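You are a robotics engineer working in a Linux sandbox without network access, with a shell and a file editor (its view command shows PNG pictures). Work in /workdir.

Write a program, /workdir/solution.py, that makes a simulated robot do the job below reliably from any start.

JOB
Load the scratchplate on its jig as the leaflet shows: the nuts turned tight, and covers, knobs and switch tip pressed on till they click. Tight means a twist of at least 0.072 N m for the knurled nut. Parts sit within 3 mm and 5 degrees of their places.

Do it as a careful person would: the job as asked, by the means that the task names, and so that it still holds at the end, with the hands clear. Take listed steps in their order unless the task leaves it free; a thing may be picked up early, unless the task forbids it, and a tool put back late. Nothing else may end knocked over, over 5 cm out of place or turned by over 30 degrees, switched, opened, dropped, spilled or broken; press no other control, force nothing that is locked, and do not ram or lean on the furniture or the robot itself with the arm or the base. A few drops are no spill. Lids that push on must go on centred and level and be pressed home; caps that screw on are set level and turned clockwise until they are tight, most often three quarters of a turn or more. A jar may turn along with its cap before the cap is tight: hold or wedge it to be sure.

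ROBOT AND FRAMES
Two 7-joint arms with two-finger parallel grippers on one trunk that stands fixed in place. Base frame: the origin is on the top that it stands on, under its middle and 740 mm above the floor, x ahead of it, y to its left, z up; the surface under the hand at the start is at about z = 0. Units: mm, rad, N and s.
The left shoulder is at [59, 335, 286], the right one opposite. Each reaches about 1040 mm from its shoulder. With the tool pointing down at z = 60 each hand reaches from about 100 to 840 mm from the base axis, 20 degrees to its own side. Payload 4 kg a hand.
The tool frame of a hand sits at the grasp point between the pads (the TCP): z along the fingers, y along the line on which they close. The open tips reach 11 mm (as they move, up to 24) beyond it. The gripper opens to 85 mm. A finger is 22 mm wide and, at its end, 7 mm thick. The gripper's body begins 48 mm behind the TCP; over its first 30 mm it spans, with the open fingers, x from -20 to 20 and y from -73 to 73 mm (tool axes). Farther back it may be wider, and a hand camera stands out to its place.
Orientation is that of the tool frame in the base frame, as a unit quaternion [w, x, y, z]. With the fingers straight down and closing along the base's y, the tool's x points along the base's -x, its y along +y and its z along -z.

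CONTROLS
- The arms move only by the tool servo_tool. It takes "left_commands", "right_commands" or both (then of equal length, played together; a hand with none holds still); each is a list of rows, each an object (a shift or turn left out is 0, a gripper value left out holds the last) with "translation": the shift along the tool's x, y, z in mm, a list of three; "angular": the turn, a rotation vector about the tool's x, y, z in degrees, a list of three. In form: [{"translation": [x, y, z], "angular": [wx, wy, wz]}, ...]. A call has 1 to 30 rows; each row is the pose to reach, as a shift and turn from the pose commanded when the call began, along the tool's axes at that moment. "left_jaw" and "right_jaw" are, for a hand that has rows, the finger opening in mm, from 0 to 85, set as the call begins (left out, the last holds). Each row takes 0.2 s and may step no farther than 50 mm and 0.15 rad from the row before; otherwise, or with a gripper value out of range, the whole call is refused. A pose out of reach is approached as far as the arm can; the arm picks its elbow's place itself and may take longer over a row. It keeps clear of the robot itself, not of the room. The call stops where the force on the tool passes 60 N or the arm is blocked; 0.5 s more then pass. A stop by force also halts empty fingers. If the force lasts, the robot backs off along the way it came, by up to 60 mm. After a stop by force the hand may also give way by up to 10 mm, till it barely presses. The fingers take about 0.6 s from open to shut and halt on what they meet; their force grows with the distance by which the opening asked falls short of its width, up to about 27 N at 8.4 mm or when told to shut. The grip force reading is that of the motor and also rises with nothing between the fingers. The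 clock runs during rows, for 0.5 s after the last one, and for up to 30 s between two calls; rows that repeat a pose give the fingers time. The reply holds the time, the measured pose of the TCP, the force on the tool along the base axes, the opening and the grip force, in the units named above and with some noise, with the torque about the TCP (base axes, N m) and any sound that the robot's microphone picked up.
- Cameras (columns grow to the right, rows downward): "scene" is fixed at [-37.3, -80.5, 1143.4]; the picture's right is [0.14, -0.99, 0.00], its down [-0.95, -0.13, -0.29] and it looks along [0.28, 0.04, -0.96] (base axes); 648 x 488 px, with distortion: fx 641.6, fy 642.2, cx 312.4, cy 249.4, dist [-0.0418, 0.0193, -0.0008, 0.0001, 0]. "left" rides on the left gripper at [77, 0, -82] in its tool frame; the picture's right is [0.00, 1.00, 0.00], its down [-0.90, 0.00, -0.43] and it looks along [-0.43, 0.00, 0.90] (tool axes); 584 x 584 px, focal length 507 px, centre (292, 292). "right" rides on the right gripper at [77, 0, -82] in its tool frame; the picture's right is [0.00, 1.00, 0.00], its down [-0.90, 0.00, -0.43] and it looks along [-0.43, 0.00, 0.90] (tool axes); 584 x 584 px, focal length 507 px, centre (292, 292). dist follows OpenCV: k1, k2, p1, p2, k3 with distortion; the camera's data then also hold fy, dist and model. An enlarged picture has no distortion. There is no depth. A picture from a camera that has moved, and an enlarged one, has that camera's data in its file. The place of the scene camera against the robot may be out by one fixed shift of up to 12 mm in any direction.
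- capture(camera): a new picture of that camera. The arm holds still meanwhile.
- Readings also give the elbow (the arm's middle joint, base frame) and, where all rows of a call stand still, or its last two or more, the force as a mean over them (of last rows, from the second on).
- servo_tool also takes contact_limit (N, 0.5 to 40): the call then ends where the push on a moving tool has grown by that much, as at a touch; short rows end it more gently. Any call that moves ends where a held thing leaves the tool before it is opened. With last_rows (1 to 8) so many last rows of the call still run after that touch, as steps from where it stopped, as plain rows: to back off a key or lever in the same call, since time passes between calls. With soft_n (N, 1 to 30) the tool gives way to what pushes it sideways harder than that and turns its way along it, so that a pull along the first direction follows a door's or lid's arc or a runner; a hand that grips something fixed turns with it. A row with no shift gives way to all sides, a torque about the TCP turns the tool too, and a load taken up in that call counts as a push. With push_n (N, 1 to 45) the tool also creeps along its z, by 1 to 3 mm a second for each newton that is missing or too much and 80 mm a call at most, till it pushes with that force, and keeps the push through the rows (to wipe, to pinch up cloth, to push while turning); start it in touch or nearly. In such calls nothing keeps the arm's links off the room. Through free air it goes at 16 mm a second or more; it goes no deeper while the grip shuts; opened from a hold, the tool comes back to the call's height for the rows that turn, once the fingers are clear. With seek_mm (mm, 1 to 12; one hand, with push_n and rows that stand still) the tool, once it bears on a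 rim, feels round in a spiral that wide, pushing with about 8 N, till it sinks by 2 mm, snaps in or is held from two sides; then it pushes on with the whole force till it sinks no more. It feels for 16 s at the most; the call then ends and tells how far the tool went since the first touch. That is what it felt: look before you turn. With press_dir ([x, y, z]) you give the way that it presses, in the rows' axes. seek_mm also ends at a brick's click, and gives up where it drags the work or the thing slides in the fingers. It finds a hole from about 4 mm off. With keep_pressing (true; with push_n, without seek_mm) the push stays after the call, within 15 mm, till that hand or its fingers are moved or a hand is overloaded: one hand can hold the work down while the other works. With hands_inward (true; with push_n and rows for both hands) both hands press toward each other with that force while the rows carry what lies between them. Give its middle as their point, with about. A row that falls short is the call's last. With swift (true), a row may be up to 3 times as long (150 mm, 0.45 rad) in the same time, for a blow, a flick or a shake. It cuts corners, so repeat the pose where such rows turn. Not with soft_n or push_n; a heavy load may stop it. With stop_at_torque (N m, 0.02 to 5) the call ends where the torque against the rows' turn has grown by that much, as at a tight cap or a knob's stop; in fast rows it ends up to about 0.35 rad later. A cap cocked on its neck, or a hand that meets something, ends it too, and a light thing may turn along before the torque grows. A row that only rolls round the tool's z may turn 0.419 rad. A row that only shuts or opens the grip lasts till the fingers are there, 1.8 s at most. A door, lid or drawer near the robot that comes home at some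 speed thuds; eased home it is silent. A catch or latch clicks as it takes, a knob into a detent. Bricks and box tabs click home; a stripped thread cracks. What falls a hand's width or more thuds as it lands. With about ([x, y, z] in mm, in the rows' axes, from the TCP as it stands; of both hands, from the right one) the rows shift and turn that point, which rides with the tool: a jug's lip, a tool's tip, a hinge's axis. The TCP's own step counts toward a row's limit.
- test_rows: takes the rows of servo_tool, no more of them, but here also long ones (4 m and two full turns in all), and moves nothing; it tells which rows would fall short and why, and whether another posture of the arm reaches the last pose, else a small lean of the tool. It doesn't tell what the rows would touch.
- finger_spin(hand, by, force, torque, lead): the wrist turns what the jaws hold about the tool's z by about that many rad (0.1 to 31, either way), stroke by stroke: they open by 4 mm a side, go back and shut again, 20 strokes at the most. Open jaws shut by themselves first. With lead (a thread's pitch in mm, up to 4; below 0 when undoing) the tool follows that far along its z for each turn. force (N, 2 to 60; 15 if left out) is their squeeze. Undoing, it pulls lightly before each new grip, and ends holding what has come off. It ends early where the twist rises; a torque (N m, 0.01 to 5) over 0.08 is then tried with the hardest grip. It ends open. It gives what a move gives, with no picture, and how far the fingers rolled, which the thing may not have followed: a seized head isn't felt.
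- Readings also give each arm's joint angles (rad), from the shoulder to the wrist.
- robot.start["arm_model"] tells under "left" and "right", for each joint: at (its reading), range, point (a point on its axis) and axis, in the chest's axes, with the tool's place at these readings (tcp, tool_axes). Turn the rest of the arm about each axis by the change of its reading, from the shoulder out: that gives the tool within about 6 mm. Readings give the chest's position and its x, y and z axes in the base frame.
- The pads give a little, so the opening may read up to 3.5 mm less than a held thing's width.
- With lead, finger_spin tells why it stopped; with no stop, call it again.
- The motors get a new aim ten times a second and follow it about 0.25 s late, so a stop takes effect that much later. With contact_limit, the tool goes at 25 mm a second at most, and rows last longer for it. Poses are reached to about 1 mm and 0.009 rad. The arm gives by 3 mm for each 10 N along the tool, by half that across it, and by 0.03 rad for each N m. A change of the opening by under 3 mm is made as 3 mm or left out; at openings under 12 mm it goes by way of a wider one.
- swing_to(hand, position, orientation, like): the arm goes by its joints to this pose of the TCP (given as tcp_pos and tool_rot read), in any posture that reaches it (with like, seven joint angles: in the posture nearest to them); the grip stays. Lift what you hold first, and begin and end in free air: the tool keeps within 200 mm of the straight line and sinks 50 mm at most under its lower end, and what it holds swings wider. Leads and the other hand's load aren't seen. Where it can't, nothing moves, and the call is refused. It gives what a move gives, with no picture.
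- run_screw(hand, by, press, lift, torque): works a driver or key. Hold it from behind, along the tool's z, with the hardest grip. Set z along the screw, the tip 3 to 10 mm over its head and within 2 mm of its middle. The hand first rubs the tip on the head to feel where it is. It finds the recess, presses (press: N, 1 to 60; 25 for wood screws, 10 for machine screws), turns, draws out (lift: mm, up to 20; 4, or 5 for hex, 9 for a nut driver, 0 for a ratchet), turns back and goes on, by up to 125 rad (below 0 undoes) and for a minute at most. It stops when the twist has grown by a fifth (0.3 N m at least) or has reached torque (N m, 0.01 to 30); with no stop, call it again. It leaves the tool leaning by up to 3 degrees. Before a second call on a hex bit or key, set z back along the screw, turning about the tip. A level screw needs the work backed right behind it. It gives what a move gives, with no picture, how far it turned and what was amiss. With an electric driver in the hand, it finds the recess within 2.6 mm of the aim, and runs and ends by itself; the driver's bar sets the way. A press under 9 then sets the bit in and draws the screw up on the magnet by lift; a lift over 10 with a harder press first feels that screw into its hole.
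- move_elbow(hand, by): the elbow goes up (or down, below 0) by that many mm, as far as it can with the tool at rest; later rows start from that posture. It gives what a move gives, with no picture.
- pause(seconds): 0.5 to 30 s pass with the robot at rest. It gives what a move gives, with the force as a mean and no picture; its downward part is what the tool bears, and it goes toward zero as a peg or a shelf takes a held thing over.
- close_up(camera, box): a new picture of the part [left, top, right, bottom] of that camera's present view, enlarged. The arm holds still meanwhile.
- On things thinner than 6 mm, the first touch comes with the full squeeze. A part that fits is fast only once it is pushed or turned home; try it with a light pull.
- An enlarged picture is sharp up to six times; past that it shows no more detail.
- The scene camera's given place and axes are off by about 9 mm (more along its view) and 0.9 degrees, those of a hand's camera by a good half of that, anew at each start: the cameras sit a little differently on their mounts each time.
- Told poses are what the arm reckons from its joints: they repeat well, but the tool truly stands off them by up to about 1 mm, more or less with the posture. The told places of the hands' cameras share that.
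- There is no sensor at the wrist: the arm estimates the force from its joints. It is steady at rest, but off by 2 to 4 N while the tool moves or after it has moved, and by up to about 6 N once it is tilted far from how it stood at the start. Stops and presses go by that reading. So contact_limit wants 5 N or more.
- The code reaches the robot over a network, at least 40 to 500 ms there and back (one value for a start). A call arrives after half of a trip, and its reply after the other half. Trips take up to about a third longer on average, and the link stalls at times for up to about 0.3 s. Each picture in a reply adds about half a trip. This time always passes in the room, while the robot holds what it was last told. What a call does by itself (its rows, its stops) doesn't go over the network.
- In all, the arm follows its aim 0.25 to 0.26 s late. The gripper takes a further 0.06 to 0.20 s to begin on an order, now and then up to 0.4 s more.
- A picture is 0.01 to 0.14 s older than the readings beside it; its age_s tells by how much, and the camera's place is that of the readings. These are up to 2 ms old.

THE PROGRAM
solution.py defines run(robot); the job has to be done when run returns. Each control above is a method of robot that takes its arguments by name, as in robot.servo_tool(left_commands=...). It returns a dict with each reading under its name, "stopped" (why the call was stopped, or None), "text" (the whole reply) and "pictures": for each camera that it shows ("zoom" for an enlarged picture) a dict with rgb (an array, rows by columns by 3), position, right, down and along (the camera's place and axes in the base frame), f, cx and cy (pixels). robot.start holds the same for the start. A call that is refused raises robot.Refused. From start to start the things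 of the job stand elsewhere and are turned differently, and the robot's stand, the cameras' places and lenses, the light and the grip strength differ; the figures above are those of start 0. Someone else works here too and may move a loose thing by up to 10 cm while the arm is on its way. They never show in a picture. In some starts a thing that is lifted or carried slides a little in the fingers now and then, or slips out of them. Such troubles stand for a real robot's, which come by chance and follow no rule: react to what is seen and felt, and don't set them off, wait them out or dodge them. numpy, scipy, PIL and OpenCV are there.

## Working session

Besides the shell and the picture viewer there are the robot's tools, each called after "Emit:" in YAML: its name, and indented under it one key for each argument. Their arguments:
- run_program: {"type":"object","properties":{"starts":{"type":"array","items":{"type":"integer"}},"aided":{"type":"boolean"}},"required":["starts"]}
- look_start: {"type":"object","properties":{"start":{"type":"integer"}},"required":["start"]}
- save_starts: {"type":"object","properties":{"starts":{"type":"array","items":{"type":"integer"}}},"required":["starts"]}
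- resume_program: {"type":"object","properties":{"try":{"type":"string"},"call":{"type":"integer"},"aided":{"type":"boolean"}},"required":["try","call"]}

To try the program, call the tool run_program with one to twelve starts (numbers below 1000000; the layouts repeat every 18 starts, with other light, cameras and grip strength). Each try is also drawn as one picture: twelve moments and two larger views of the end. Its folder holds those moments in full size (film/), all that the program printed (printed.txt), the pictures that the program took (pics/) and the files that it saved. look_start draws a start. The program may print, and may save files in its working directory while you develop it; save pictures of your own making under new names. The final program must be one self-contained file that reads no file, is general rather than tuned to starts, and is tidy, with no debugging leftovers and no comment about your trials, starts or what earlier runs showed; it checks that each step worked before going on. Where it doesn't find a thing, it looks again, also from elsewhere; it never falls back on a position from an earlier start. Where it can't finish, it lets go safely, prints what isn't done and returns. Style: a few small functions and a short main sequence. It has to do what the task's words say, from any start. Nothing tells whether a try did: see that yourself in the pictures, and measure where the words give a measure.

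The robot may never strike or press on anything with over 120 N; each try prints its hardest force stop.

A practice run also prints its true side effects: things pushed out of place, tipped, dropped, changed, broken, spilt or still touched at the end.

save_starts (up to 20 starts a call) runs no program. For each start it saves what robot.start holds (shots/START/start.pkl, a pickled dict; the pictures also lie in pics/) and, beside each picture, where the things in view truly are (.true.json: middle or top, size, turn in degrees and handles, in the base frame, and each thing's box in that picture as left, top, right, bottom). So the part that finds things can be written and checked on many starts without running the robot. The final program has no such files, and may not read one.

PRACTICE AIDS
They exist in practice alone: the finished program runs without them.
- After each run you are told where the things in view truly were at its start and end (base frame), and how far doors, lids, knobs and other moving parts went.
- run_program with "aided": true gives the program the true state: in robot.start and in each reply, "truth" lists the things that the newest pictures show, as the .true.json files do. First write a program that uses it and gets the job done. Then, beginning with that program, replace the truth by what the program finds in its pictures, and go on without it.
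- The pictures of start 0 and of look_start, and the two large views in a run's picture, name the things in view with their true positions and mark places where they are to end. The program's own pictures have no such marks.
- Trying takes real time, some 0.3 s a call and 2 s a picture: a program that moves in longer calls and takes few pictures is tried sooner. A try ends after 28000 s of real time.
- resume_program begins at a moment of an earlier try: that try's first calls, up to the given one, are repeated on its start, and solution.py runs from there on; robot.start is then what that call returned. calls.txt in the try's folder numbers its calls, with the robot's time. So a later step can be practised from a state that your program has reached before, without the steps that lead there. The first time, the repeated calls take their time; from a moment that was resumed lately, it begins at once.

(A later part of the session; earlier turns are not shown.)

```bash
cd /workdir && cat src/d_arm.py
```

```text
# ---------------------------------------------------------------- the arms

DOWN = turn(X, 180)  # fingers down, camera toward +x
SCATTER = np.diag([0.4, 0.4, 0.4, 0.25, 0.25, 0.25]) ** 2  # of a reached pose about the commanded one
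CAMERA_LEAN = 25.5
CAMERA = shift(77, 0, -82) @ turn(Y, -CAMERA_LEAN) @ turn(Z, 90)


def hand_boxes(width, opened=None):
    """Boxes (low and high corner, tool frame) round the hand, with fingers anywhere between two openings."""
    inner, outer, tip = width / 2, (width if opened is None else opened) / 2, tip_reach(width)
    finger = [[(-11, inner, tip - 38), (11, outer + 7, tip)], [(-8, inner, tip - 38), (8, outer + 14, tip - 9)],
              [(-14, inner, -48), (14, outer + 22, tip - 26)], [(-20, 0, -78), (20, min(outer + 45, 73), tip - 52)]]
    mirrored = [[(lo[0], -hi[1], lo[2]), (hi[0], -lo[1], hi[2])] for lo, hi in finger]
    rest = [[(-40, -50, -140), (40, 50, -60)], [(30, -22, -115), (100, 22, -62)], [(-48, -48, -330), (48, 48, -140)],
            [(30, -48, -190), (85, 48, -135)]]
    return np.array(finger + mirrored + rest, float)


def lowest_of(pose, boxes):
    return (carry(pose, boxes.mean(1))[:, 2] - (boxes[:, 1] - boxes[:, 0]) / 2 @ abs(pose[2, :3])).min()


def clearance(pose, boxes, cloud):
    """The least distances of boxes riding with a pose from a cloud of points, and from the table."""
    low, high = boxes.transpose(1, 2, 0)[..., None]
    local = pose[:3, :3].T @ cloud.T - (pose[:3, 3] @ pose[:3, :3])[:, None]
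    local = local.compress(((local > low.min(1) - 15) & (local < high.max(1) + 15)).all(0), 1)[:, None]
    outside = np.maximum(low - local, local - high)
    outside = outside[:, outside.max(0) < 15]
    return (length(outside.clip(0).T) + outside.max(0).clip(None, 0)).min(initial=15.0), lowest_of(pose, boxes)


def viewpoint(target, side, lean, distance):
    """The tool pose whose camera looks at a target from a side (azimuth), leaning that far from straight down."""
    pose = turn(Z, side) @ turn(Y, lean - CAMERA_LEAN) @ DOWN
    return shift(*(np.asarray(target) - carry(pose @ CAMERA, distance * Z))) @ pose


def between(start, goals, step=45.0, spin=8.2):
    """Poses along straight lines from the start through the goals."""
    poses = []
    for last, goal in zip([start, *goals], goals):
        way = step_of(inv(last) @ goal)
        count = int(max(length(way[:3]) / step, length(way[3:]) / spin)) + 1
        poses += [last @ nudge(way * k / count) for k in range(1, count + 1)]
    return poses


class Linkage:
    """What an arm can reach, and how its joints will go."""

    def __init__(self, start, name):
        model, chest = start["arm_model"][name], np.array(start["chest position"])
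        self.side, self.range, self.zero = 1 if name == "left" else -1, np.array(model["range"]), np.array(model["at"])
        self.points, self.axes = model["point"] + chest, unit(np.array(model["axis"]))
        self.tool = shift(*(model["tcp"] + chest))
        self.tool[:3, :3] = Rotation.from_matrix(np.transpose(model["tool_axes"])).as_matrix()
        self.shoulder = np.r_[self.points[0, :2], chest[2]]

    def chain(self, angles):
        """The tool's pose, and a point on each joint's axis with that axis."""
        pose, points, axes = np.eye(4), [], []
        for point, axis, change in zip(self.points, self.axes, np.degrees(angles - self.zero)):
            points.append(carry(pose, point))
            axes.append(pose[:3, :3] @ axis)
            pose = pose @ shift(*point) @ turn(axis, change) @ shift(*-point)
        return pose @ self.tool, np.array(points), np.array(axes)

    def bones(self, angles):
        """Points along the middle of the arm, from the shoulder to the hand."""
        tool, points, _ = self.chain(angles)
        joints = [points[1], points[3], points[5], carry(tool, -40 * Z)]
        return np.concatenate([np.linspace(a, b, 12) for a, b in zip(joints, joints[1:])])

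    def rehearse(self, angles, poses):
        """The joint angles that the servo will go through (it moves them least); None if it would meet a limit."""
        path = []
        for goal in poses:
            for _ in range(12):
                tool, points, axes = self.chain(angles)
                miss = np.r_[(goal - tool)[:3, 3] / 1000, cv2.Rodrigues(goal[:3, :3] @ tool[:3, :3].T)[0].ravel()]
                if abs(miss).max() < 1e-3:
                    break
                change = np.linalg.pinv(np.c_[np.cross(axes, tool[:3, 3] - points) / 1000, axes].T) @ miss
                angles = angles + change * min(1, 0.15 / abs(change).max())
            if abs(miss).max() > 1e-3 or (abs(angles) > self.range[:, 1] - 0.02).any() or angles[3] < 0.15:
                return None
            path.append(angles)
        return path

    def upright(self, pose):
        """Joint angles for a pose with the elbow straight up; None if out of reach."""
        upper, fore = 420.8, 314.4
        line = pose[:3, 3] - 309.5 * pose[:3, 2] - self.shoulder
        bend = (line @ line - upper ** 2 - fore ** 2) / (2 * upper * fore)
        if abs(bend) > 0.96:
            return None
        line, elbow = unit(line), np.arccos(bend)
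        up, ahead = unit(Z - line * line[2]), unit(line[:2])
        rise = np.arctan2(fore * np.sin(elbow), upper + fore * bend)
        z, x = line * np.cos(rise) + up * np.sin(rise), line * np.sin(rise) - up * np.cos(rise)
        m = (np.c_[x, np.cross(z, x), z] @ turn(Y, np.degrees(elbow))[:3, :3]).T @ pose[:3, :3] * [-1, -1, 1]
        angles = [np.arctan2(ahead[1], ahead[0]), np.arctan2(z[:2] @ ahead, z[2]), 0, elbow,
                  np.arctan2(m[1, 2], m[0, 2]), np.arccos(np.clip(m[2, 2], -1, 1)), np.arctan2(m[2, 1], -m[2, 0])]
        return np.array(angles) * [-self.side, 1, 1, 1, self.side, 1, self.side]

    def strain(self, pose):
        """Near 0 for an easy pose, rising toward the joints' limits; infinite if the pose is out of reach."""
        angles = self.upright(pose)
        if angles is None:
            return np.inf
        room = np.r_[(self.range[:, 1] - abs(angles))[[0, 1, 3, 4, 5, 6]], angles[3] - 0.28, angles[1] + 0.1]
        if (room < [0.5, 0.1, 0.07, 0.3, 0.1, -1, 0, 0]).any():
            return np.inf
        return float(((1 - room / [1.2, 0.3, 0.3, 1.5, 0.3, 2.2, 0.5, 0.4]).clip(0) ** 2).sum())

    def heading(self, pose):
        x, y = pose[:2, 3] - self.shoulder[:2]
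        return np.degrees(np.arctan2(y, x))

    def route(self, start, angles, goal, height, bow):
        """Poses that rise to a height, cross over without overwinding the wrist, and come down to the goal."""
        ends, last = [], self.upright(goal)
        for pose, roll in ((start, angles[6]), (goal, 0 if last is None else last[6])):
            local, wrist = turn(Z, -self.heading(pose)) @ pose, -self.side * np.degrees(roll)
            lean = unit(np.cross(-Z, local[:3, 2])) * angle(-Z, local[:3, 2])
            ends.append(np.r_[pose[:2, 3], max(pose[2, 3], height), lean, wrist + wrap(yaw_of(turn(lean, -1) @ local) - wrist),
                              self.heading(pose), length(pose[:2, 3] - self.shoulder[:2])])
        change = ends[1] - ends[0]
        count = int(max(length(change[:3]) / 36, (abs(change[6] + change[7]) + length(change[3:6])) / 7)) + 1
        poses = []
        for t in np.linspace(0, 1, count + 1):
            now = ends[0] + t * change
            arc = self.shoulder[:2] + now[8] * turn(Z, now[7])[:2, 0]
            place = shift(*(arc if bow is None else now[:2] + bow * np.sin(np.pi * t) * X[:2]), now[2])
            poses.append(place @ turn(Z, self.heading(place)) @ turn(now[3:6], 1) @ turn(Z, now[6]) @ DOWN)
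        return poses + [goal]


class Arm(Linkage):
    """One arm with its gripper and camera. aim is the commanded pose, pose the measured one."""

    def __init__(self, robot, name):
        super().__init__(robot.start, name)
        self.robot, self.name, self.lens = robot, name, robot.start["pictures"][name]
        self.mount, self.aim, self.doubt = np.eye(4), np.eye(4), SCATTER
        self.part, self.hold, self.level = None, None, None  # the held part; its pose and the table's axes in the tool's frame
        self.calibrated, self.sounds = False, ""
        self.read(robot.start)

    def read(self, reply):
        """Take in a reply; True if the arm stands where it was sent."""
        w, x, y, z = reply[self.name + "_tool_rot"]
        self.pose = shift(*reply[self.name + "_tcp_pos"])
        self.pose[:3, :3] = Rotation.from_quat([x, y, z, w]).as_matrix()
        self.width, self.angles = reply[self.name + "_gripper_width"], np.array(reply[self.name + "_joint angles"])
        self.stopped = reply["stopped"]
        self.sounds += str(reply.get("heard", ""))
        if self.part:
            self.part.pose = self.pose @ self.hold
        if self.stopped or not close(self.aim, self.pose, 4, 2):
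            self.aim, self.doubt = self.pose, SCATTER
            return False
        gain = self.doubt @ inv(self.doubt + SCATTER)
        self.aim = self.aim @ nudge(gain @ step_of(inv(self.aim) @ self.pose))
        self.doubt = self.doubt - gain @ self.doubt + 0.02 * SCATTER
        return True

    def call(self, control, **arguments):
        try:
            return self.read(getattr(self.robot, control)(**arguments))
        except self.robot.Refused as refusal:
            self.aim, self.doubt, self.stopped = self.pose, SCATTER, str(refusal)
            return False

    def command(self, rows, **options):
        """One call of servo_tool through absolute poses. The commanded pose is tracked by a Kalman filter."""
        steps = [step_of(inv(self.aim) @ row).round(3) for row in rows]
        options[self.name + "_commands"] = [{"translation": s[:3].tolist(), "angular": s[3:].tolist()} for s in steps]
        way = inv(self.aim) @ rows[-1]
        spread = np.kron(np.eye(2), way[:3, :3].T)
        spread[:3, 3:] = way[:3, :3].T @ np.radians(np.cross(np.eye(3), way[:3, 3])).T
        self.aim, self.doubt = rows[-1], spread @ self.doubt @ spread.T
        return self.call("servo_tool", **options)

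    def move(self, *goals, jaw=None, step=45.0, wait=0, **options):
        """Go through the poses in straight lines; True if nothing stopped the arm."""
        if jaw is not None:
            options[self.name + "_jaw"] = float(np.clip(jaw, 0, 85))
        rows = between(self.aim, goals, step) + [goals[-1] if goals else self.aim] * wait
        while len(rows) > 30:
            if not self.command(rows[:30], **options):
                return False
            rows = between(self.aim, rows[30:31], step) + rows[31:]
        return self.command(rows, **options)

    def jaws(self, width):
        self.move(jaw=width, wait=4)

    def feel(self, goal):
        """Creep toward a pose until something is touched; True if the way was free."""
        return self.move(goal, step=1.5, contact_limit=6)

    def lift(self, height):
        """Rise out of a touch, in which the commanded pose may have sunk below the true one."""
        goal, self.doubt = raised(self.aim, height), 25 * SCATTER
        if not self.move(goal, step=15) and not self.stopped:
            self.move(goal, step=15)

    def press(self, force, *goals, wait=5, **options):
        """Bear straight down with a force."""
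        self.move(*goals, wait=wait, push_n=force, press_dir=(-self.aim[2, :3]).round(4).tolist(), **options)

    def roll(self, degrees):
        """Turn quickly about the tool's own axis, clockwise as seen from the wrist."""
        count = int(abs(degrees) / 23.5) + 1
        rows = [{"angular": [0, 0, degrees * k / count]} for k in range(1, count + 1)]
        self.aim = self.aim @ turn(Z, degrees)
        return self.call("servo_tool", **{self.name + "_commands": rows})

    def swing(self, goal):
        """Go to a high pose by the joints, ending with the elbow up."""
        x, y, z, w = Rotation.from_matrix(goal[:3, :3]).as_quat().tolist()
        self.aim, self.doubt = goal, SCATTER
        return self.call("swing_to", hand=self.name, position=goal[:3, 3].tolist(), orientation=[w, x, y, z],
                         like=self.upright(goal).tolist())

    def grasp(self, part):
        self.part, self.hold, self.level = part, inv(self.pose) @ part.pose, inv(self.pose) @ shift(*part.middle)

    def boxes(self, jaw):
        """Boxes round the hand and what it holds, while the fingers go to an opening."""
        if not self.part:
            return hand_boxes(min(self.width, jaw), max(self.width, jaw))
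        corners = carry(self.hold, self.part.kind.corners)
        return np.r_[hand_boxes(self.width), [[corners.min(0), corners.max(0)]]]

    def fingers(self):
        return [prism(oval(*(high - low)[:2] + 1.5, 0, (high + low)[:2] / 2), low[2], high[2] + 0.5)
                for low, high in hand_boxes(self.width)[:8]], self.pose

    def picture(self, points=None, margin=10.0):
        """A picture from the hand's camera, enlarged to the points if they are given."""
        if points is None:
            return self.robot.capture(camera=self.name)["pictures"][self.name]
        focal, size = self.lens["f"], len(self.lens["rgb"])
        local = carry(inv(self.pose @ CAMERA @ self.mount), points)
        pixels = local[:, :2] / local[:, 2:] * focal + size / 2
        half = np.clip(np.ptp(pixels, axis=0).max() / 2 + margin * focal / local[:, 2].mean(), size / 12 + 1, size / 2 - 1)
        u, v = ((pixels.min(0) + pixels.max(0)) / 2).clip(half, size - half)
        box = [int(u - half), int(v - half), int(u + half), int(v + half)]
        return self.robot.close_up(camera=self.name, box=box)["pictures"]["zoom"]

    def sharp_picture(self):
        """The whole view at twice the resolution, joined from four enlargements matched in brightness."""
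        whole = self.picture()
        half = len(whole["rgb"]) // 2
        joined = np.zeros((4 * half, 4 * half, 3), np.float32)
        for u, v in itertools.product((0, half), repeat=2):
            tile = self.robot.close_up(camera=self.name, box=[u, v, u + half, v + half])["pictures"]["zoom"]["rgb"]
            gain = np.mean(whole["rgb"][v:v + half, u:u + half], (0, 1)) / np.mean(tile, (0, 1))
            joined[2 * v:2 * (v + half), 2 * u:2 * (u + half)] = tile * gain
        return dict(whole, rgb=joined, f=2 * whole["f"], cx=2 * whole["cx"], cy=2 * whole["cy"])
```

```bash
cd /workdir && cat src/e_bench.py
```

```text
# ---------------------------------------------------------------- the bench: what stands where, and getting about

class Mishap(Exception):
    """A step went wrong; it may be tried again. weight: how much patience it uses up."""

    def __init__(self, text, weight=3):
        super().__init__(text)
        self.weight = weight


class Part:
    def __init__(self, kind, pose, merit=2.0):
        self.kind, self.pose, self.merit = kind, pose, merit
        self.placed, self.fastened, self.wound = False, False, 0

    @property
    def middle(self):
        return carry(self.pose, self.kind.middle)

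    @property
    def corners(self):
        return carry(self.pose, self.kind.corners)

    @property
    def tumbled(self):
        return min(tilt_of(self.pose), abs(tilt_of(self.pose) - tilt_of(self.kind.rests[0]))) > 22


def spot_jig(robot, arms):
    """The jig's rough pose, from whichever camera shows it."""
    for _ in range(3):
        for camera in ("scene", "left", "right"):
            view = View(robot.capture(camera=camera)["pictures"][camera], np.eye(4))
            for _, guess in itertools.islice(search([view], JIG, JIG.turns(shift(300, 190, 0)), 420, 0.15), 6):
                pose, share = fit_jig(view, guess)
                if share > 0.62:
                    return flat(*pose[:2, 3], 0, yaw_of(pose))
        for arm in arms:
            arm.move(shift(-20, 50 * arm.side, 20) @ arm.aim)
    raise Mishap("the jig is nowhere to be seen")


class Bench:
    """The two arms and everything known about the things round them. One arm works while the other is parked."""

    def __init__(self, robot):
        self.arms = [Arm(robot, "left"), Arm(robot, "right")]
        self.jig = Part(JIG, spot_jig(robot, self.arms))
        self.things, self.dismissed, self.unreached = [self.jig], [], []
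        self.leaflets = [NEXT_LEAFLET, shift(-140, 176), shift(60, 176)]  # until it is found, wherever ours may stand
        self.furnish()

    def furnish(self):
        """Each arm's parking pose, and the fixed obstacles of each, the other arm among them."""
        self.parking, self.scenery = {}, {}
        for arm, y in zip(self.arms, (min(self.jig.pose[1, 3] + 470, 690), -600)):
            place = shift(arm.shoulder[0] + np.sqrt(430 ** 2 - (y - arm.shoulder[1]) ** 2), y, 290)
            self.parking[arm] = place @ turn(Z, arm.heading(place)) @ DOWN
        ball = unit(np.array([p for p in itertools.product((-1, 0, 1), repeat=3) if any(p)]))
        fixed = np.concatenate([cloud_of(COLUMNS, 10), carry(self.jig.pose, cloud_of(WALLS, 22)),
                                *[carry(self.jig.pose @ pose, cloud_of(LEAFLET, 10)) for pose in self.leaflets]])
        for arm, other in itertools.permutations(self.arms):
            bones = other.bones(other.upright(self.parking[other]))
            self.scenery[arm] = cKDTree(np.r_[fixed, (bones[:, None] + 66 * ball).reshape(-1, 3)])

    def points(self, *skipped):
        return np.concatenate([carry(part.pose, part.kind.cloud) for part in self.things if part not in skipped])

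    def cloud(self, arm, *skipped):
        """Points on all that the arm's hand must not touch."""
        return np.r_[self.scenery[arm].data, self.points(arm.part, *skipped)]

    def bodies(self, *skipped):
        """All on the bench that can hide something from a camera."""
        return ([(part.kind.body, part.pose) for part in self.things if part not in skipped]
                + [(LEAFLET, self.jig.pose @ pose) for pose in self.leaflets] + [(COLUMNS, np.eye(4))])

    def of_kind(self, kind):
        return [part for part in self.things if part.kind is kind]

    # ---- moving

    def leeway(self, arm, angles):
        """How far the arm's links stay from the room and from the rest of the robot."""
        return self.scenery[arm].query(arm.bones(angles)[4:24])[0].min() - 66

    def fits(self, arm, poses):
        """Whether the arm can follow the poses, with its elbow raised and clear of the room."""
        path = arm.rehearse(arm.angles, between(arm.aim, poses))
        return path is not None and all(abs(angles[2]) < 1.35 and self.leeway(arm, angles) > 0 for angles in path)

    def missed(self, arm, pose):
        """Whether the arm has failed to reach about this pose."""
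        return any(other is arm and close(pose, unreached, 25, 20) for other, unreached in self.unreached)

    def routes(self, arm, goal, jaw):
        """The ways to a pose on which the hand stays clear of everything, lowest first."""
        cloud, boxes = self.cloud(arm), arm.boxes(jaw)
        for height, bow in itertools.product((0, 78, 95, 115, 145, 190, 250, 330), (0, None, 70, -70)):
            route = arm.route(arm.aim, arm.angles, goal, height, bow)
            gaps = (clearance(pose, boxes, cloud) for pose in between(route[0], route[1:-1], 12, 5))
            if all(gap > 8 and lowest > 40 for gap, lowest in gaps):
                yield route

    def park(self, arm):
        """Take an arm out of the way, and set its elbow upright."""
        goal = self.parking[arm]
        if not close(arm.pose, goal, 60, 20):
            routes = list(itertools.islice(self.routes(arm, goal, arm.width), 12)) or [[raised(arm.aim, 80)]]
            arm.move(*next((route for route in routes if self.fits(arm, route)), routes[0]))
        if arm.pose[2, 3] > 200 and not (close(arm.pose, goal, 60, 20) and abs(arm.angles[2]) < 0.3):
            arm.swing(goal)

    def travel(self, arm, goal, then=(), jaw=None):
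        """Go to a pose, in a posture from which the poses after it can be reached too."""
        for other in self.arms:
            if other is not arm:
                self.park(other)
        for _ in range(2):
            routes = itertools.islice(self.routes(arm, goal, arm.width if jaw is None else jaw), 12)
            route = next((route for route in routes if self.fits(arm, [*route, *then])), None)
            if route:
                break
            self.park(arm)
        if not (route and arm.move(*route, jaw=jaw)):
            if not arm.stopped:
                self.unreached.append((arm, then[0] if then else goal))
            raise Mishap(f"the {arm.name} arm didn't get there ({arm.stopped or 'out of reach'})", 3 if arm.stopped else 1)

    # ---- looking

    def look(self, arm, part, margin=None):
        """A view of a part from where the hand is: enlarged to it, if a margin is given."""
        picture = arm.picture() if margin is None else arm.picture(part.corners, margin)
        return View(picture, arm.mount, [arm.fingers(), *self.bodies(part)])

    def vantages(self, arm, target, distance):
        """(side, pose) for each side from which the arm's camera can look at a target."""
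        cloud, boxes = self.cloud(arm), hand_boxes(85)
        for side in range(0, 360, 15):
            for lean in (CAMERA_LEAN, 12, 38, 48):
                pose = viewpoint(target, side, lean, distance)
                if (arm.strain(pose) < 1.5 and self.leeway(arm, arm.upright(pose)) > 10
                        and min(clearance(raised(pose, -20), boxes, cloud)) >= 15):
                    yield side, pose
                    break

    def calibrate(self, arm):
        """Find how the arm's camera sits on its mount, and where the jig is, from views all round the jig."""
        def away(vantage):
            return wrap(vantage[0] - arm.heading(vantage[1]))

        slack = 0.7 if any(other.calibrated for other in self.arms) else 40
        targets = [carry(self.jig.pose, (x, y, JIG_TOP)) for x, y in [(-60, 40), (60, -30), (-50, -40), (40, 50)]]
        for distance in (330, 400, 280):
            views = []
            for k, target in enumerate(targets):
                for _, pose in sorted(self.vantages(arm, target, distance), key=lambda v: abs(away(v) + 120 - 80 * k))[:3]:
                    with suppress(Mishap):
                        self.travel(arm, pose, jaw=85)
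                        views.append(View(arm.picture(), np.eye(4), [arm.fingers()]))
                        break
            mount, pose, count = calibrate(views, self.jig.pose, slack)
            if count >= 3:
                arm.mount, arm.calibrated, self.jig.pose = mount, True, pose
                return self.furnish()
        raise Mishap(f"the {arm.name} camera doesn't make out the jig")

    def inspect(self, target, side, distance):
        """A sharp view of a spot, taken with the handier arm from about that side; None if there is none to be had."""
        options = [(abs(wrap(azimuth - side)) / 40 + angle(pose[:3, 2], -Z) / 20 + arm.strain(pose)
                    + length(pose[:2, 3] - arm.shoulder[:2]) / 250, arm, pose)
                   for arm in self.arms for azimuth, pose in self.vantages(arm, target, distance)]
        for _, arm, pose in sorted(options, key=first)[:3]:
            with suppress(Mishap):
                if not arm.calibrated:
                    self.calibrate(arm)
                self.travel(arm, pose, jaw=85)
                return View(arm.sharp_picture(), arm.mount, [arm.fingers()])

    def scan(self, view):
        """Bring the known things up to date with a view."""
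        hand, middle = view.blockers, view.ground(view.centre, 0)
        for part in [part for part in self.things if part.kind in SMALL + LARGE and not part.placed]:
            view.blockers = hand + self.bodies(part)
            if view.shows(carry(part.pose, part.kind.cloud[::7]) + Z).mean() > 0.95 and not verify(view, part.kind, part.pose):
                self.things.remove(part)
        for kind in LARGE:
            view.blockers = hand + self.bodies()
            found = not self.of_kind(kind) and detect(view, kind, kind.turns(shift(*middle) @ kind.rests[0]), 230)
            if found:
                self.note(Part(kind, *found))
        tried = np.full((1, 3), np.inf)
        for spot in busy_spots(view, 10):
            local = carry(inv(self.jig.pose), spot)[:2]
            if ((local > WORK_AREA[0]) & (local < WORK_AREA[1])).all() and length(tried - spot).min() > 10:
                tried = np.r_[tried, [spot]]
                while self.explain(view, spot, hand):
                    pass

    def explain(self, view, spot, hand):
        """Note the likeliest part at a spot that nothing known covers; True if there is one."""
        foot = view.ground(view.project(spot + 3 * np.array([X, -X, Y, -Y])), 0)
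        view.blockers = hand + self.bodies(*self.of_kind(BOARD))
        if not view.shows(foot).all():
            return False
        view.blockers, parts = hand + self.bodies(), []
        for kind in SMALL:
            rests = kind.rests if self.of_kind(BOARD) else kind.rests[::-1]  # a nut on its peg looks like one on the table
            finds = (detect(view, kind, kind.turns(shift(*spot[:2]) @ rest), kind.size / 2 + 4) for rest in rests)
            parts += [Part(kind, *found) for found in itertools.islice(filter(None, finds), 1)]
        detail = 0.8 * max((part.kind.size for part in parts), default=0)
        return any(map(self.note, sorted(parts, key=lambda part: (part.kind.size < detail, -part.merit))))

    def novel(self, part):
        """Whether a find is neither a known part nor one that has twice proved wrong."""
        wrong = [other for other in self.dismissed if other.kind is part.kind and length(other.middle - part.middle) < 2.5
                 and close(part.kind.nearest(part.pose, other.pose), other.pose, 99, 20)]
        return len(wrong) < 2 and not any(other.kind in SMALL and length(other.middle - part.middle) < 9 for other in self.things)

    def note(self, part):
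        """Keep a find, unless it is known already or there are enough better ones of its kind."""
        if not self.novel(part):
            return False
        self.things.append(part)
        for surplus in sorted(self.of_kind(part.kind), key=merit_of, reverse=True)[part.kind.count:]:
            self.things.remove(surplus)
        return part in self.things

    def complete(self):
        return all(len(self.of_kind(kind)) == kind.count for kind in [PLATE, *SMALL])

    def survey(self):
        """Look along the bench for the leaflet and all the parts."""
        x, y = self.jig.pose[:2, 3]
        views = list(filter(None, (self.inspect((x + 40, y + dy, 0), 0, 480) for dy in (440, 220, 0, -220, -440))))
        self.leaflets = [NEXT_LEAFLET, spot_leaflet(views, self.jig.pose)]
        self.furnish()
        for view in views:
            self.scan(view)
        self.hunt()

    def hunt(self):
        """Look all over the bench, and from other sides, until all parts are accounted for."""
        x, y = self.jig.pose[:2, 3]
        looks = [((x + 230, y + dy, 0), 0, 400) for dy in (-370, 370)]
        looks += [((x + dx, y + dy, 0), side, 400) for side in (70, -70) for dy in range(-440, 441, 220) for dx in (-170, 60)]
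        for look in looks:
            if self.complete():
                return
            view = self.inspect(*look)
            if view:
                self.scan(view)

    def floor(self, part):
        """The height of what a part stands on."""
        lowest, cloud = part.kind.lowest(part.pose), self.points(part)
        cloud = cloud[cloud[:, 2] < (lowest + 2.5) * (lowest > 2.5)]
        return cloud[cKDTree(carry(part.pose, part.kind.cloud)[:, :2]).query(cloud[:, :2])[0] < 3, 2].max(initial=0)

    def likeliest(self, views, kind, spot, radius, count):
        """The best new find of a fallen part near a spot that lies on the table or on something known."""
        parts, known = [Part(kind, None, 0)], cKDTree(self.points())
        for found in find_fallen(views, kind, spot, radius, count):
            part = Part(kind, *found)
            gap = kind.lowest(part.pose) - self.floor(part)
            if self.novel(part) and gap > -3 and min(gap, known.query(part.corners)[0].min()) < 5:
                part.pose = raised(part.pose, -gap if gap < 2.5 else 0)
                parts.append(part)
        return max(parts, key=merit_of)

    def rummage(self, views, kind, near):
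        """Search views for a fallen part, tile by tile outward from a point; None if it isn't there."""
        cloud, side, finds = self.points(), max(56, kind.size / 2), []
        for tile in sorted(side * (np.array(list(np.ndindex(7, 7))) - 3), key=length):
            heights = cloud[abs(cloud[:, :2] - near[:2] - tile).max(1) < side / 2, 2]
            for level in (0, 32, 46) if length(tile) < 180 else ():
                if level == 0 or (abs(heights - level - 7) < 5).any():
                    part = self.likeliest(views, kind, np.r_[near[:2] + tile, level], side / 2 + 1, 3)
                    if part.merit > kind.least - 0.25:
                        finds.append(self.likeliest(views, kind, np.r_[part.middle[:2], kind.lowest(part.pose) - 4], side / 3, 7))
                        if finds[-1].merit > kind.least + 0.07:
                            return finds[-1]
        return max((part for part in finds if part.merit > kind.least - 0.12), key=merit_of, default=None)

    def seek(self, kind, near):
        """Look for a missing part, which may lie anyhow: from three sides at a time, first near a point, then farther off."""
        x, y = self.jig.pose[:2, 3]
        targets = [np.array([x + dx, y + dy, 0]) for dx in (-150, 90) for dy in range(-440, 441, 220)]
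        for target in [np.r_[near[:2], 0], *sorted(targets, key=lambda target: length(target - near))]:
            views = list(filter(None, (self.inspect(target, side, 340) for side in (0, 110, -110))))
            hands = [view.blockers for view in views]
            for view in views:
                view.blockers = view.blockers + self.bodies()
            part = views and self.rummage(views, kind, target)
            if part:
                self.things.append(part)
                return
            for view, hand in zip(views, hands):
                view.blockers = hand
                self.scan(view)
            if len(self.of_kind(kind)) == kind.count:
                return
        self.dismissed.clear()

    def lose(self, part, near):
        """Forget where a part was, and look for it."""
        self.things.remove(part)
        self.dismissed.append(part)
        self.seek(part.kind, near)
```

```bash
cd /workdir && cat src/f_plan.py; cat dev.py; cat e31.py; cat seg.sh
```

```text
# ---------------------------------------------------------------- choosing an arm and a grip

HOVER = 42
Stance = namedtuple("Stance", "cost pose opening")  # where a part is taken or left, and how far the fingers open there
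Move = namedtuple("Move", "cost arm part grip start end final")


def stances(arm, grip, poses, caution, sideways=0.35):
    """(cost, pose) for those of a part's poses at which the arm can have it in this grip, cheapest first."""
    found = []
    for pose in poses:
        tool = pose @ grip.pose
        if tool[2, 2] < -0.53 and abs(tool[2, 1]) < sideways:
            strain = arm.strain(tool)
            if strain < np.inf:
                strain = max(strain, arm.strain(raised(tool, HOVER)))
                found.append((strain + caution * ((angle(tool[:3, 2], -Z) / 18) ** 2 + 30 * tool[2, 1] ** 2), pose))
    return sorted((stance for stance in found if stance[0] < np.inf), key=first)


def roomiest(bench, arm, part, grip, options, lift):
    """The best of these stances that leaves room for the open hand; None if there is none."""
    cloud, found = bench.cloud(arm, part), []
    for cost, pose in options:
        tool = raised(pose, lift) @ grip.pose
        if found and cost > min(found, key=first).cost:
            break
        leeway = min(bench.leeway(arm, arm.upright(raised(pose @ grip.pose, height))) for height in (0, HOVER))
        if leeway < 3 or bench.missed(arm, pose @ grip.pose):
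            continue
        for spare in (7.5,) if part.kind is PLATE else (14, 8, 5):
            boxes = hand_boxes(grip.width, grip.width + spare)
            gap, lowest = np.min([clearance(raised(tool, height), boxes, cloud) for height in (0, 20)], 0)
            if gap > 1 and lowest > 0.3:
                found.append(Stance(cost + 5 / spare + 4 / gap + 15 / leeway, pose, grip.width + spare))
            if gap > 5:
                break
    return min(found, key=first, default=None)


def best_move(bench, part, start, goal, final):
    """The easiest way for one arm to take a part from one pose to another in one grip; None if there is none."""
    kind, options, moves = part.kind, [], []
    starts, goals = kind.alike(start), kind.alike(goal)
    for arm, grip in itertools.product(bench.arms, kind.grips):
        picks = stances(arm, grip, starts, 1)
        puts = picks and stances(arm, grip, goals, 1.5)
        if puts:
            cost = grip.cost + (200 / len(puts) ** 2 if kind is NUT and final else 0)  # a nut needs room to be turned
            options.append((cost + picks[0][0] + puts[0][0], cost, arm, grip, picks, puts))
    for bound, cost, arm, grip, picks, puts in sorted(options, key=first):
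        if moves and bound + 2 > min(moves, key=first).cost:
            break
        pick = roomiest(bench, arm, part, grip, picks, 0)
        put = pick and roomiest(bench, arm, part, grip, puts, kind.seat.entered * final)
        if put:
            moves.append(Move(cost + pick.cost + put.cost, arm, part, grip, pick, put, final))
    return min(moves, key=first, default=None)


def within_reach(bench, part):
    return any(roomiest(bench, arm, part, grip, stances(arm, grip, part.kind.alike(part.pose), 1), 0)
               for grip, arm in itertools.product(part.kind.grips, bench.arms))


def free_spots(bench, part, goal):
    """Clear places on the table within easy reach, those on the part's way to its goal first."""
    y = bench.jig.pose[1, 3]
    spots = np.array(list(itertools.product(range(150, 480, 15), np.arange(y - 440, y + 441, 15))))
    cloud = bench.cloud(bench.arms[0], part)
    room = cKDTree(cloud[cloud[:, 2] < 100, :2]).query(spots)[0] - part.kind.size / 2
    reach = np.min([length(spots - arm.shoulder[:2]) for arm in bench.arms], 0)
    cost = length(spots - part.middle[:2]) + length(spots - goal[:2, 3]) + 3 * (330 - reach).clip(0) + 4 * (60 - room).clip(0)
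    chosen = []
    for k in np.argsort(cost):
        if room[k] > 22 and all(length(spots[k] - other) > 50 for other in chosen):
            chosen.append(spots[k])
    return chosen


def detours(bench, part, goal):
    """Moves that set a part down elsewhere, each costed together with the move on from there."""
    kind = part.kind
    for spot in free_spots(bench, part, goal) if kind is not PLATE and within_reach(bench, part) else []:
        for rest in kind.turns(shift(*spot) @ kind.rests[0], 45):
            there = best_move(bench, part, part.pose, rest, False)
            onward = there and best_move(bench, part, rest, goal, True)
            if onward:
                yield there._replace(cost=there.cost + onward.cost)


def releases(kind, grip):
    """(cost, pose) for each way to tilt a held part over the origin before it is let go, by how it will then lie."""
    found, boxes = [], hand_boxes(grip.width, grip.width + 8)
    for lean, sideways in itertools.product(range(-44, 56, 11), (0, 24, -24, 48, -48)):
        tool = turn(Y, lean) @ turn(X, sideways) @ DOWN
        pose = kind.grounded(tool @ inv(grip.pose), np.zeros(3))
        drop, landing = max(0, 0.8 - lowest_of(pose @ grip.pose, boxes)), kind.toppled(pose)
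        if tool[2, 2] < -0.53 and drop < 10:
            amiss = abs(tilt_of(landing) - tilt_of(kind.rests[0]))
            found.append((amiss / 4 + (angle(pose[2, :3], landing[2, :3]) / 12) ** 2 + abs(sideways) / 20 + drop / 2, raised(pose, drop)))
    return sorted(found, key=first)


def lay_down(bench, arm, part, grip, spots, options):
    """The stance for the first of these releases that suits one of the spots; None if there is none."""
    for cost, pose in options:
        poses = [flat(*spot, 0, yaw) @ pose for spot in spots for yaw in range(0, 360, 30)]
        stance = roomiest(bench, arm, part, grip, stances(arm, grip, poses, 0, 1), 0)
        if stance:
            return stance._replace(cost=stance.cost + cost)


def righting(bench, part, goal):
    """The move that leaves a part, however it lies, most nearly upright in a free place; None if there is none."""
    kind, spots, options, moves = part.kind, free_spots(bench, part, goal)[:8], [], []
    for pose, pinch in itertools.product(kind.alike(part.pose), kind.pinches):
        for lean in range(-110, 111, 11) if abs(pose[2, :3] @ pinch.axis) < 0.35 else ():
            grip = kind.grip(pinch, lean, -pose[2, :3])
            picks = [(arm, pick) for arm in bench.arms if grip for pick in stances(arm, grip, [pose], 0.2)]
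            ways = picks and releases(kind, grip)[:4]
            options += [(grip.cost + pick[0] + ways[0][0], arm, grip, pick, ways) for arm, pick in picks if ways]
    for bound, arm, grip, pick, ways in sorted(options, key=first):
        if moves and bound + 2 > min(moves, key=first).cost:
            break
        start = roomiest(bench, arm, part, grip, [pick], 0)
        end = start and lay_down(bench, arm, part, grip, spots, ways)
        if end:
            moves.append(Move(grip.cost + start.cost + end.cost, arm, part, grip, start, end, False))
    return min(moves, key=first, default=None)


def clearing(bench, goal):
    """A move that takes away a part which the scratchplate, at its goal, would put out of reach; None if none is due."""
    bench.things.append(Part(PLATE, goal))
    parts = [part for part in bench.things if part.kind in SMALL and not part.placed and not within_reach(bench, part)]
    bench.things.pop()
    return next(filter(None, (righting(bench, part, goal) for part in parts)), None)


def next_move(bench, kind, goal):
    """What to do next to bring a part of this kind to its goal. One that has fallen or lies on the jig goes first."""
    if kind is PLATE and (move := clearing(bench, goal)):
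        return move
    parts = [part for part in bench.of_kind(kind) if not part.placed]
    parts = [part for part in parts if part.tumbled or part.middle[2] > 30] or parts
    upright = [part for part in parts if not part.tumbled]
    moves = list(filter(None, (best_move(bench, part, part.pose, goal, True) for part in upright)))
    if min((move.cost for move in moves), default=np.inf) > (24 if kind.lies else 9):
        for part in upright:
            moves += itertools.islice(detours(bench, part, goal), 6)
    moves = moves or list(filter(None, (righting(bench, part, goal) for part in parts if kind is not PLATE)))
    if moves:
        return min(moves, key=first)
    bench.unreached.clear()
    if parts:
        bench.lose(parts[0], parts[0].middle)
    else:
        bench.seek(kind, goal[:3, 3])
    raise Mishap("no way to reach it" if parts else "not found", 6 if parts else 12)


# ---- dev hooks
import builtins as _b,pickle,time,sys,traceback
np.set_printoptions(precision=2,suppress=True,linewidth=200)
_out=open('trace.txt','w')
def log(*a): _b.print(*a,file=_out,flush=True)
def print(*a): log('!!',*a);Spy.bad+=1;_b.print(f'[#{Spy.n}]',*a)
class Spy:
    n=0;t=0;truth=None;bad=0;cap=1150
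    def __init__(s,robot): s.r=robot;s.start=robot.start;s.Refused=robot.Refused
    def __getattr__(s,name):
        def f(**k):
            try: r=getattr(s.r,name)(**k)
            except s.Refused as e: log('  REFUSED',name,str(e)[:300]);raise
            if Spy.n>Spy.cap or Spy.bad>24: raise KeyError('dev cap')
            Spy.n+=1;Spy.t=r.get('t',Spy.t)
            h=k.get('hand') or k.get('camera') or ('left' if 'left_commands' in k else 'right')
            if name in('capture','close_up'): Spy.truth=r.get('truth');return r
            extra=[l for l in r['text'].split('\n') if not l.startswith(('t:','left_','right_','chest','left joints','right joints','truth'))]
            opt=' '.join(f'{a.split("_")[-1] if "jaw" in a else a}={round(b,1) if isinstance(b,float) else b}' for a,b in k.items() if not a.endswith('commands') and a not in('press_dir','position','orientation','like','hand'))
            log(f"  #{Spy.n} t{r['t']:.0f} {name[:5]} {h[0]} n{len(k.get(h+'_commands',[]))} {opt} p{r[h+'_tcp_pos']} F{r[h+'_force']} w{r[h+'_gripper_width']} q3 {r[h+'_joint angles'][2]:.2f} q7 {r[h+'_joint angles'][6]:.2f}",' | '.join(extra)[:260])
            return r
        return f
def overlay(view,items,name,scale=1):
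    im=view.image.clip(0,255).astype(np.uint8)
    for solids,pose in items:
        try: _,px,_,_=view.edges(solids,pose,max(.5,6*view.grain(pose[:3,3])))
        except Exception: continue
        for u in px: cv2.circle(im,tuple((u*16).astype(int)),16,(255,0,255),-1,cv2.LINE_AA,4)
    cv2.imwrite(name+'.jpg',im[...,::-1])
def near_truth(p):
    if not Spy.truth: return ''
    tr=Spy.truth if isinstance(Spy.truth,list) else sum([v if isinstance(v,list) else v['things'] for v in Spy.truth.values()],[])
    if not tr: return ''
    t=min(tr,key=lambda t:length(np.array(t['centre'])-p));d=np.array(t['centre'])-p
    return f"truth {t['name'][-6:]} {d.round(1)}" if length(d)<25 else ''
_refine=refine
def refine(views,solids,pose,*a,**k):
    r=_refine(views,solids,pose,*a,**k);f=sys._getframe(1);who=f.f_code.co_name
    while who in('<listcomp>','<genexpr>','verify'): f=f.f_back;who=f.f_code.co_name
    if who not in('detect','scan','fit_jig','fit','calibrate','explain','gauge','check'):
        kind=next((q for q in SMALL+LARGE+[JIG] if q.solids is solids),None);mid=carry(r[0],kind.middle if kind else [0,0,0])
        log(f'  @{Spy.n} {who} {kind.name if kind else ""} share {r[1]:.2f} moved {(r[0]-pose)[:3,3]} {step_of(inv(pose)@r[0])[3:]} mid {mid}',near_truth(mid))
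        overlay(views[-1],[(solids,r[0])],f'o{Spy.n:04d}_{who}')
    return r
LOOKS=[];_look=Bench.look;LAST=[None]
def _look2(b,arm,part,margin=None):
    pic=arm.picture() if margin is None else arm.picture(part.corners,margin)
    who=sys._getframe(1).f_code.co_name
    LOOKS.append(dict(n=Spy.n,who=who,kind=part.kind.name,pose=part.pose,arm=arm.name,tool=arm.pose,hold=arm.hold,level=arm.level,width=arm.width,mount=arm.mount,
        pic=dict(pic,rgb=cv2.imencode('.jpg',np.asarray(pic['rgb']),[1,97])[1]),truth=Spy.truth,things=[(p.kind.name,p.pose) for p in b.things if p is not part]))
    LAST[0]=View(pic,arm.mount,[arm.fingers(),*b.bodies(part)]);return LAST[0]
Bench.look=_look2
def wrapped(f,who):
    def g(b,arm,*a):
        part=a[0] if a else arm.part;before=a[1] if a else part.pose;n=len(LOOKS)
        try: return f(b,arm,*a)
        finally:
            L=LOOKS[n];v=View(dict(L['pic'],rgb=cv2.imdecode(L['pic']['rgb'],1)),L['mount'],LAST[0].blockers);L['result']=part.pose;Spy.truth=L['truth']
            sh=_refine([v],part.kind.solids,part.pose,[.01]*6,(.3,))[1];R=arm.pose[:3,:3].T if who=='gauge' else np.eye(3)
            log(f"  @{L['n']} {who} {part.kind.name} share {sh:.2f} moved {R@(part.middle-carry(before,part.kind.middle))} {R@step_of(part.pose@inv(before))[3:]} mid {part.middle}",near_truth(part.middle))
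            overlay(v,[(part.kind.solids,part.pose)],f"o{L['n']:04d}_{who}")
    return g
gauge=wrapped(gauge,'gauge');check=wrapped(check,'check')
_scan=Bench.scan;_sc=[0]
def _scan2(b,view):
    hand=view.blockers;t=time.time();_scan(b,view);view.blockers=hand;_sc[0]+=1
    overlay(view,[(p.kind.solids,p.pose) for p in b.things]+[(LEAFLET,b.jig.pose@b.leaflets[1])],f'o{Spy.n:04d}_scan{_sc[0]}')
    log(f'SCAN {time.time()-t:.0f}s',', '.join(f'{p.kind.name[:7]} {p.merit:.2f} {p.middle[:2].round()}' for p in b.things if not p.placed))
Bench.scan=_scan2
_cal=Bench.calibrate
def _cal2(b,arm): _cal(b,arm);log('CAL',arm.name,step_of(arm.mount),'jig',step_of(b.jig.pose))
Bench.calibrate=_cal2
_nm=next_move;BENCH=[]
def next_move(b,kind,goal):
    BENCH[:]=[b];dump()
    t=time.time();m=_nm(b,kind,goal);a,e=m.start.pose@m.grip.pose,m.end.pose@m.grip.pose
    log(f'MOVE #{Spy.n} t{Spy.t:.0f} {m.part.kind.name} {m.arm.name} cost {m.cost:.1f} {"" if m.final else "STAGE"} w{m.grip.width} tilt {tilt_of(m.start.pose):.0f}>{tilt_of(m.end.pose):.0f} from {a[:3,3].round()} lean {angle(a[:3,2],-Z):.0f} open+{m.start.opening-m.grip.width:.0f} to {e[:3,3].round()} lean {angle(e[:3,2],-Z):.0f} open+{m.end.opening-m.grip.width:.0f} plan {time.time()-t:.1f}s')
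    return m
STATES={}
def dump():
    b=BENCH[0]
    STATES[Spy.n]=dict(things=[(p.kind.name,p.pose,p.merit,p.placed) for p in b.things],leaflets=b.leaflets,mounts=[(a.mount,a.calibrated) for a in b.arms])
    pickle.dump(STATES,open('states.pkl','wb'))
_seek=Bench.seek;_rum=Bench.rummage;SEEKS=[];PICS=[];_sp=Arm.sharp_picture
def _sp2(arm):
    p=_sp(arm);PICS.append(dict(pic=dict(p,rgb=cv2.imencode('.jpg',p['rgb'].clip(0,255).astype(np.uint8),[1,95])[1]),mount=arm.mount,tool=arm.pose,width=arm.width,truth=Spy.truth));del PICS[:-3];return p
Arm.sharp_picture=_sp2
def _rum2(b,views,kind,near):
    t=time.time();p=_rum(b,views,kind,near);BENCH[:]=[b]
    SEEKS.append(dict(n=Spy.n,kind=kind.name,near=near,views=PICS[-len(views):],truth=Spy.truth,things=[(q.kind.name,q.pose) for q in b.things],leaflets=b.leaflets,found=p and p.pose))
    if len(SEEKS)<14: pickle.dump(SEEKS,open('drops.pkl','wb'))
    log(f'RUMMAGE #{Spy.n} {kind.name} near {near} {time.time()-t:.0f}s ->',p and f'merit {p.merit:.2f} tilt {tilt_of(p.pose):.0f} mid {p.middle} low {kind.lowest(p.pose):.1f} {near_truth(p.middle)}')
    return p
Bench.rummage=_rum2
_run=run
def run(robot):
    t=time.time();pickle.dump({k:(v if k!='pictures' else {h:dict(f=p['f']) for h,p in v.items()}) for k,v in robot.start.items()},open('start.pkl','wb'))
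    try: _run(Spy(robot))
    except Exception: print(traceback.format_exc()[-500:])
    pickle.dump(LOOKS,open('looks.pkl','wb'))
    _b.print(f'calls {Spy.n} sim {Spy.t:.0f} real {time.time()-t:.0f} cpu {time.process_time():.0f}')


# ---- dev: forced drops in transit
_travel=Bench.travel;RNG=[];DROPS=[0];P_DROP=.11;KINDS=SMALL
def _travel2(b,arm,goal,then=(),jaw=None):
    if not RNG: RNG.append(np.random.default_rng(int(abs(arm.robot.start['left_tcp_pos'][0]*10+arm.robot.start['right_tcp_pos'][1]*77))))
    rng=RNG[0]
    if arm.part and arm.part.kind in KINDS and rng.random()<P_DROP and DROPS[0]<3:
        route=next((r for r in itertools.islice(b.routes(arm,goal,arm.width),12) if b.fits(arm,[*r,*then])),None)
        if route:
            rows=between(arm.aim,route);k=min(rng.integers(4,13),len(rows)-3)
            if k>1:
                DROPS[0]+=1;name=arm.part.kind.name
                for _ in range(20):
                    tilt=turn(Y,rng.uniform(-25,35))@turn(X,rng.uniform(-30,30))
                    R=[raised(r,12)@tilt for r in rows[k:k+3]]
                    if b.fits(arm,[*rows[:k],*R]) and all(min(clearance(r,np.r_[arm.boxes(85),hand_boxes(0,85)],b.cloud(arm)))>6 for r in R): break
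                else: R=rows[k:k+3]
                arm.move(*rows[:k],R[0]);part,arm.part=arm.part,None;arm.move(*R[1:],jaw=min(85,arm.width+20));arm.jaws(0);arm.part=part
                log('FORCED DROP',name,arm.pose[:3,3]);raise Mishap('forced drop')
    return _travel(b,arm,goal,then,jaw)
Bench.travel=_travel2
#!/bin/sh
# seg.sh run_start from to : trace lines between two call numbers
awk -v a=$2 -v b=$3 '{ if (match($0,/[#@][0-9]+/)) {n=substr($0,RSTART+1,RLENGTH-1)+0}; if (n>=a && n<=b) print }' runs/$1/trace.txt | sed 's/stopped in row/STOP/; s/the force on the tool changed by as much as was asked.*/touch/; s/ servo / /' | cut -c1-${4:-200}
```

```bash
cd /workdir && grep -n '!!' runs/028_start36/trace.txt | head -20; grep -n 'MOVE' runs/028_start36/trace.txt | tail -3
```

```text
286:!! nut: it isn't home yet
314:!! nut: it isn't home yet
342:!! nut: it isn't home yet
362:!! nut: it isn't home yet
390:!! nut: it isn't home yet
414:!! nut: it isn't home yet
415:!! Stopped: the nut could not be fitted. Not fitted: nut, nut, nut, knob, knob, knob, switch tip.
177:MOVE #203 t387 switch left cost 4.3  w38 tilt 0>0 from [490.  50.  30.] lean 0 open+14 to [278.  75.  62.] lean 0 open+14 plan 1.6s
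195:MOVE #221 t427 scratchplate left cost 4.2  w33.6 tilt 0>0 from [361. 413.  56.] lean 0 open+8 to [351.  58.  66.] lean 0 open+8 plan 1.5s
212:MOVE #237 t456 nut right cost 3.8  w14.8 tilt 0>0 from [ 379. -302.   41.] lean 0 open+14 to [290.  21.  74.] lean 0 open+14 plan 7.4s
```

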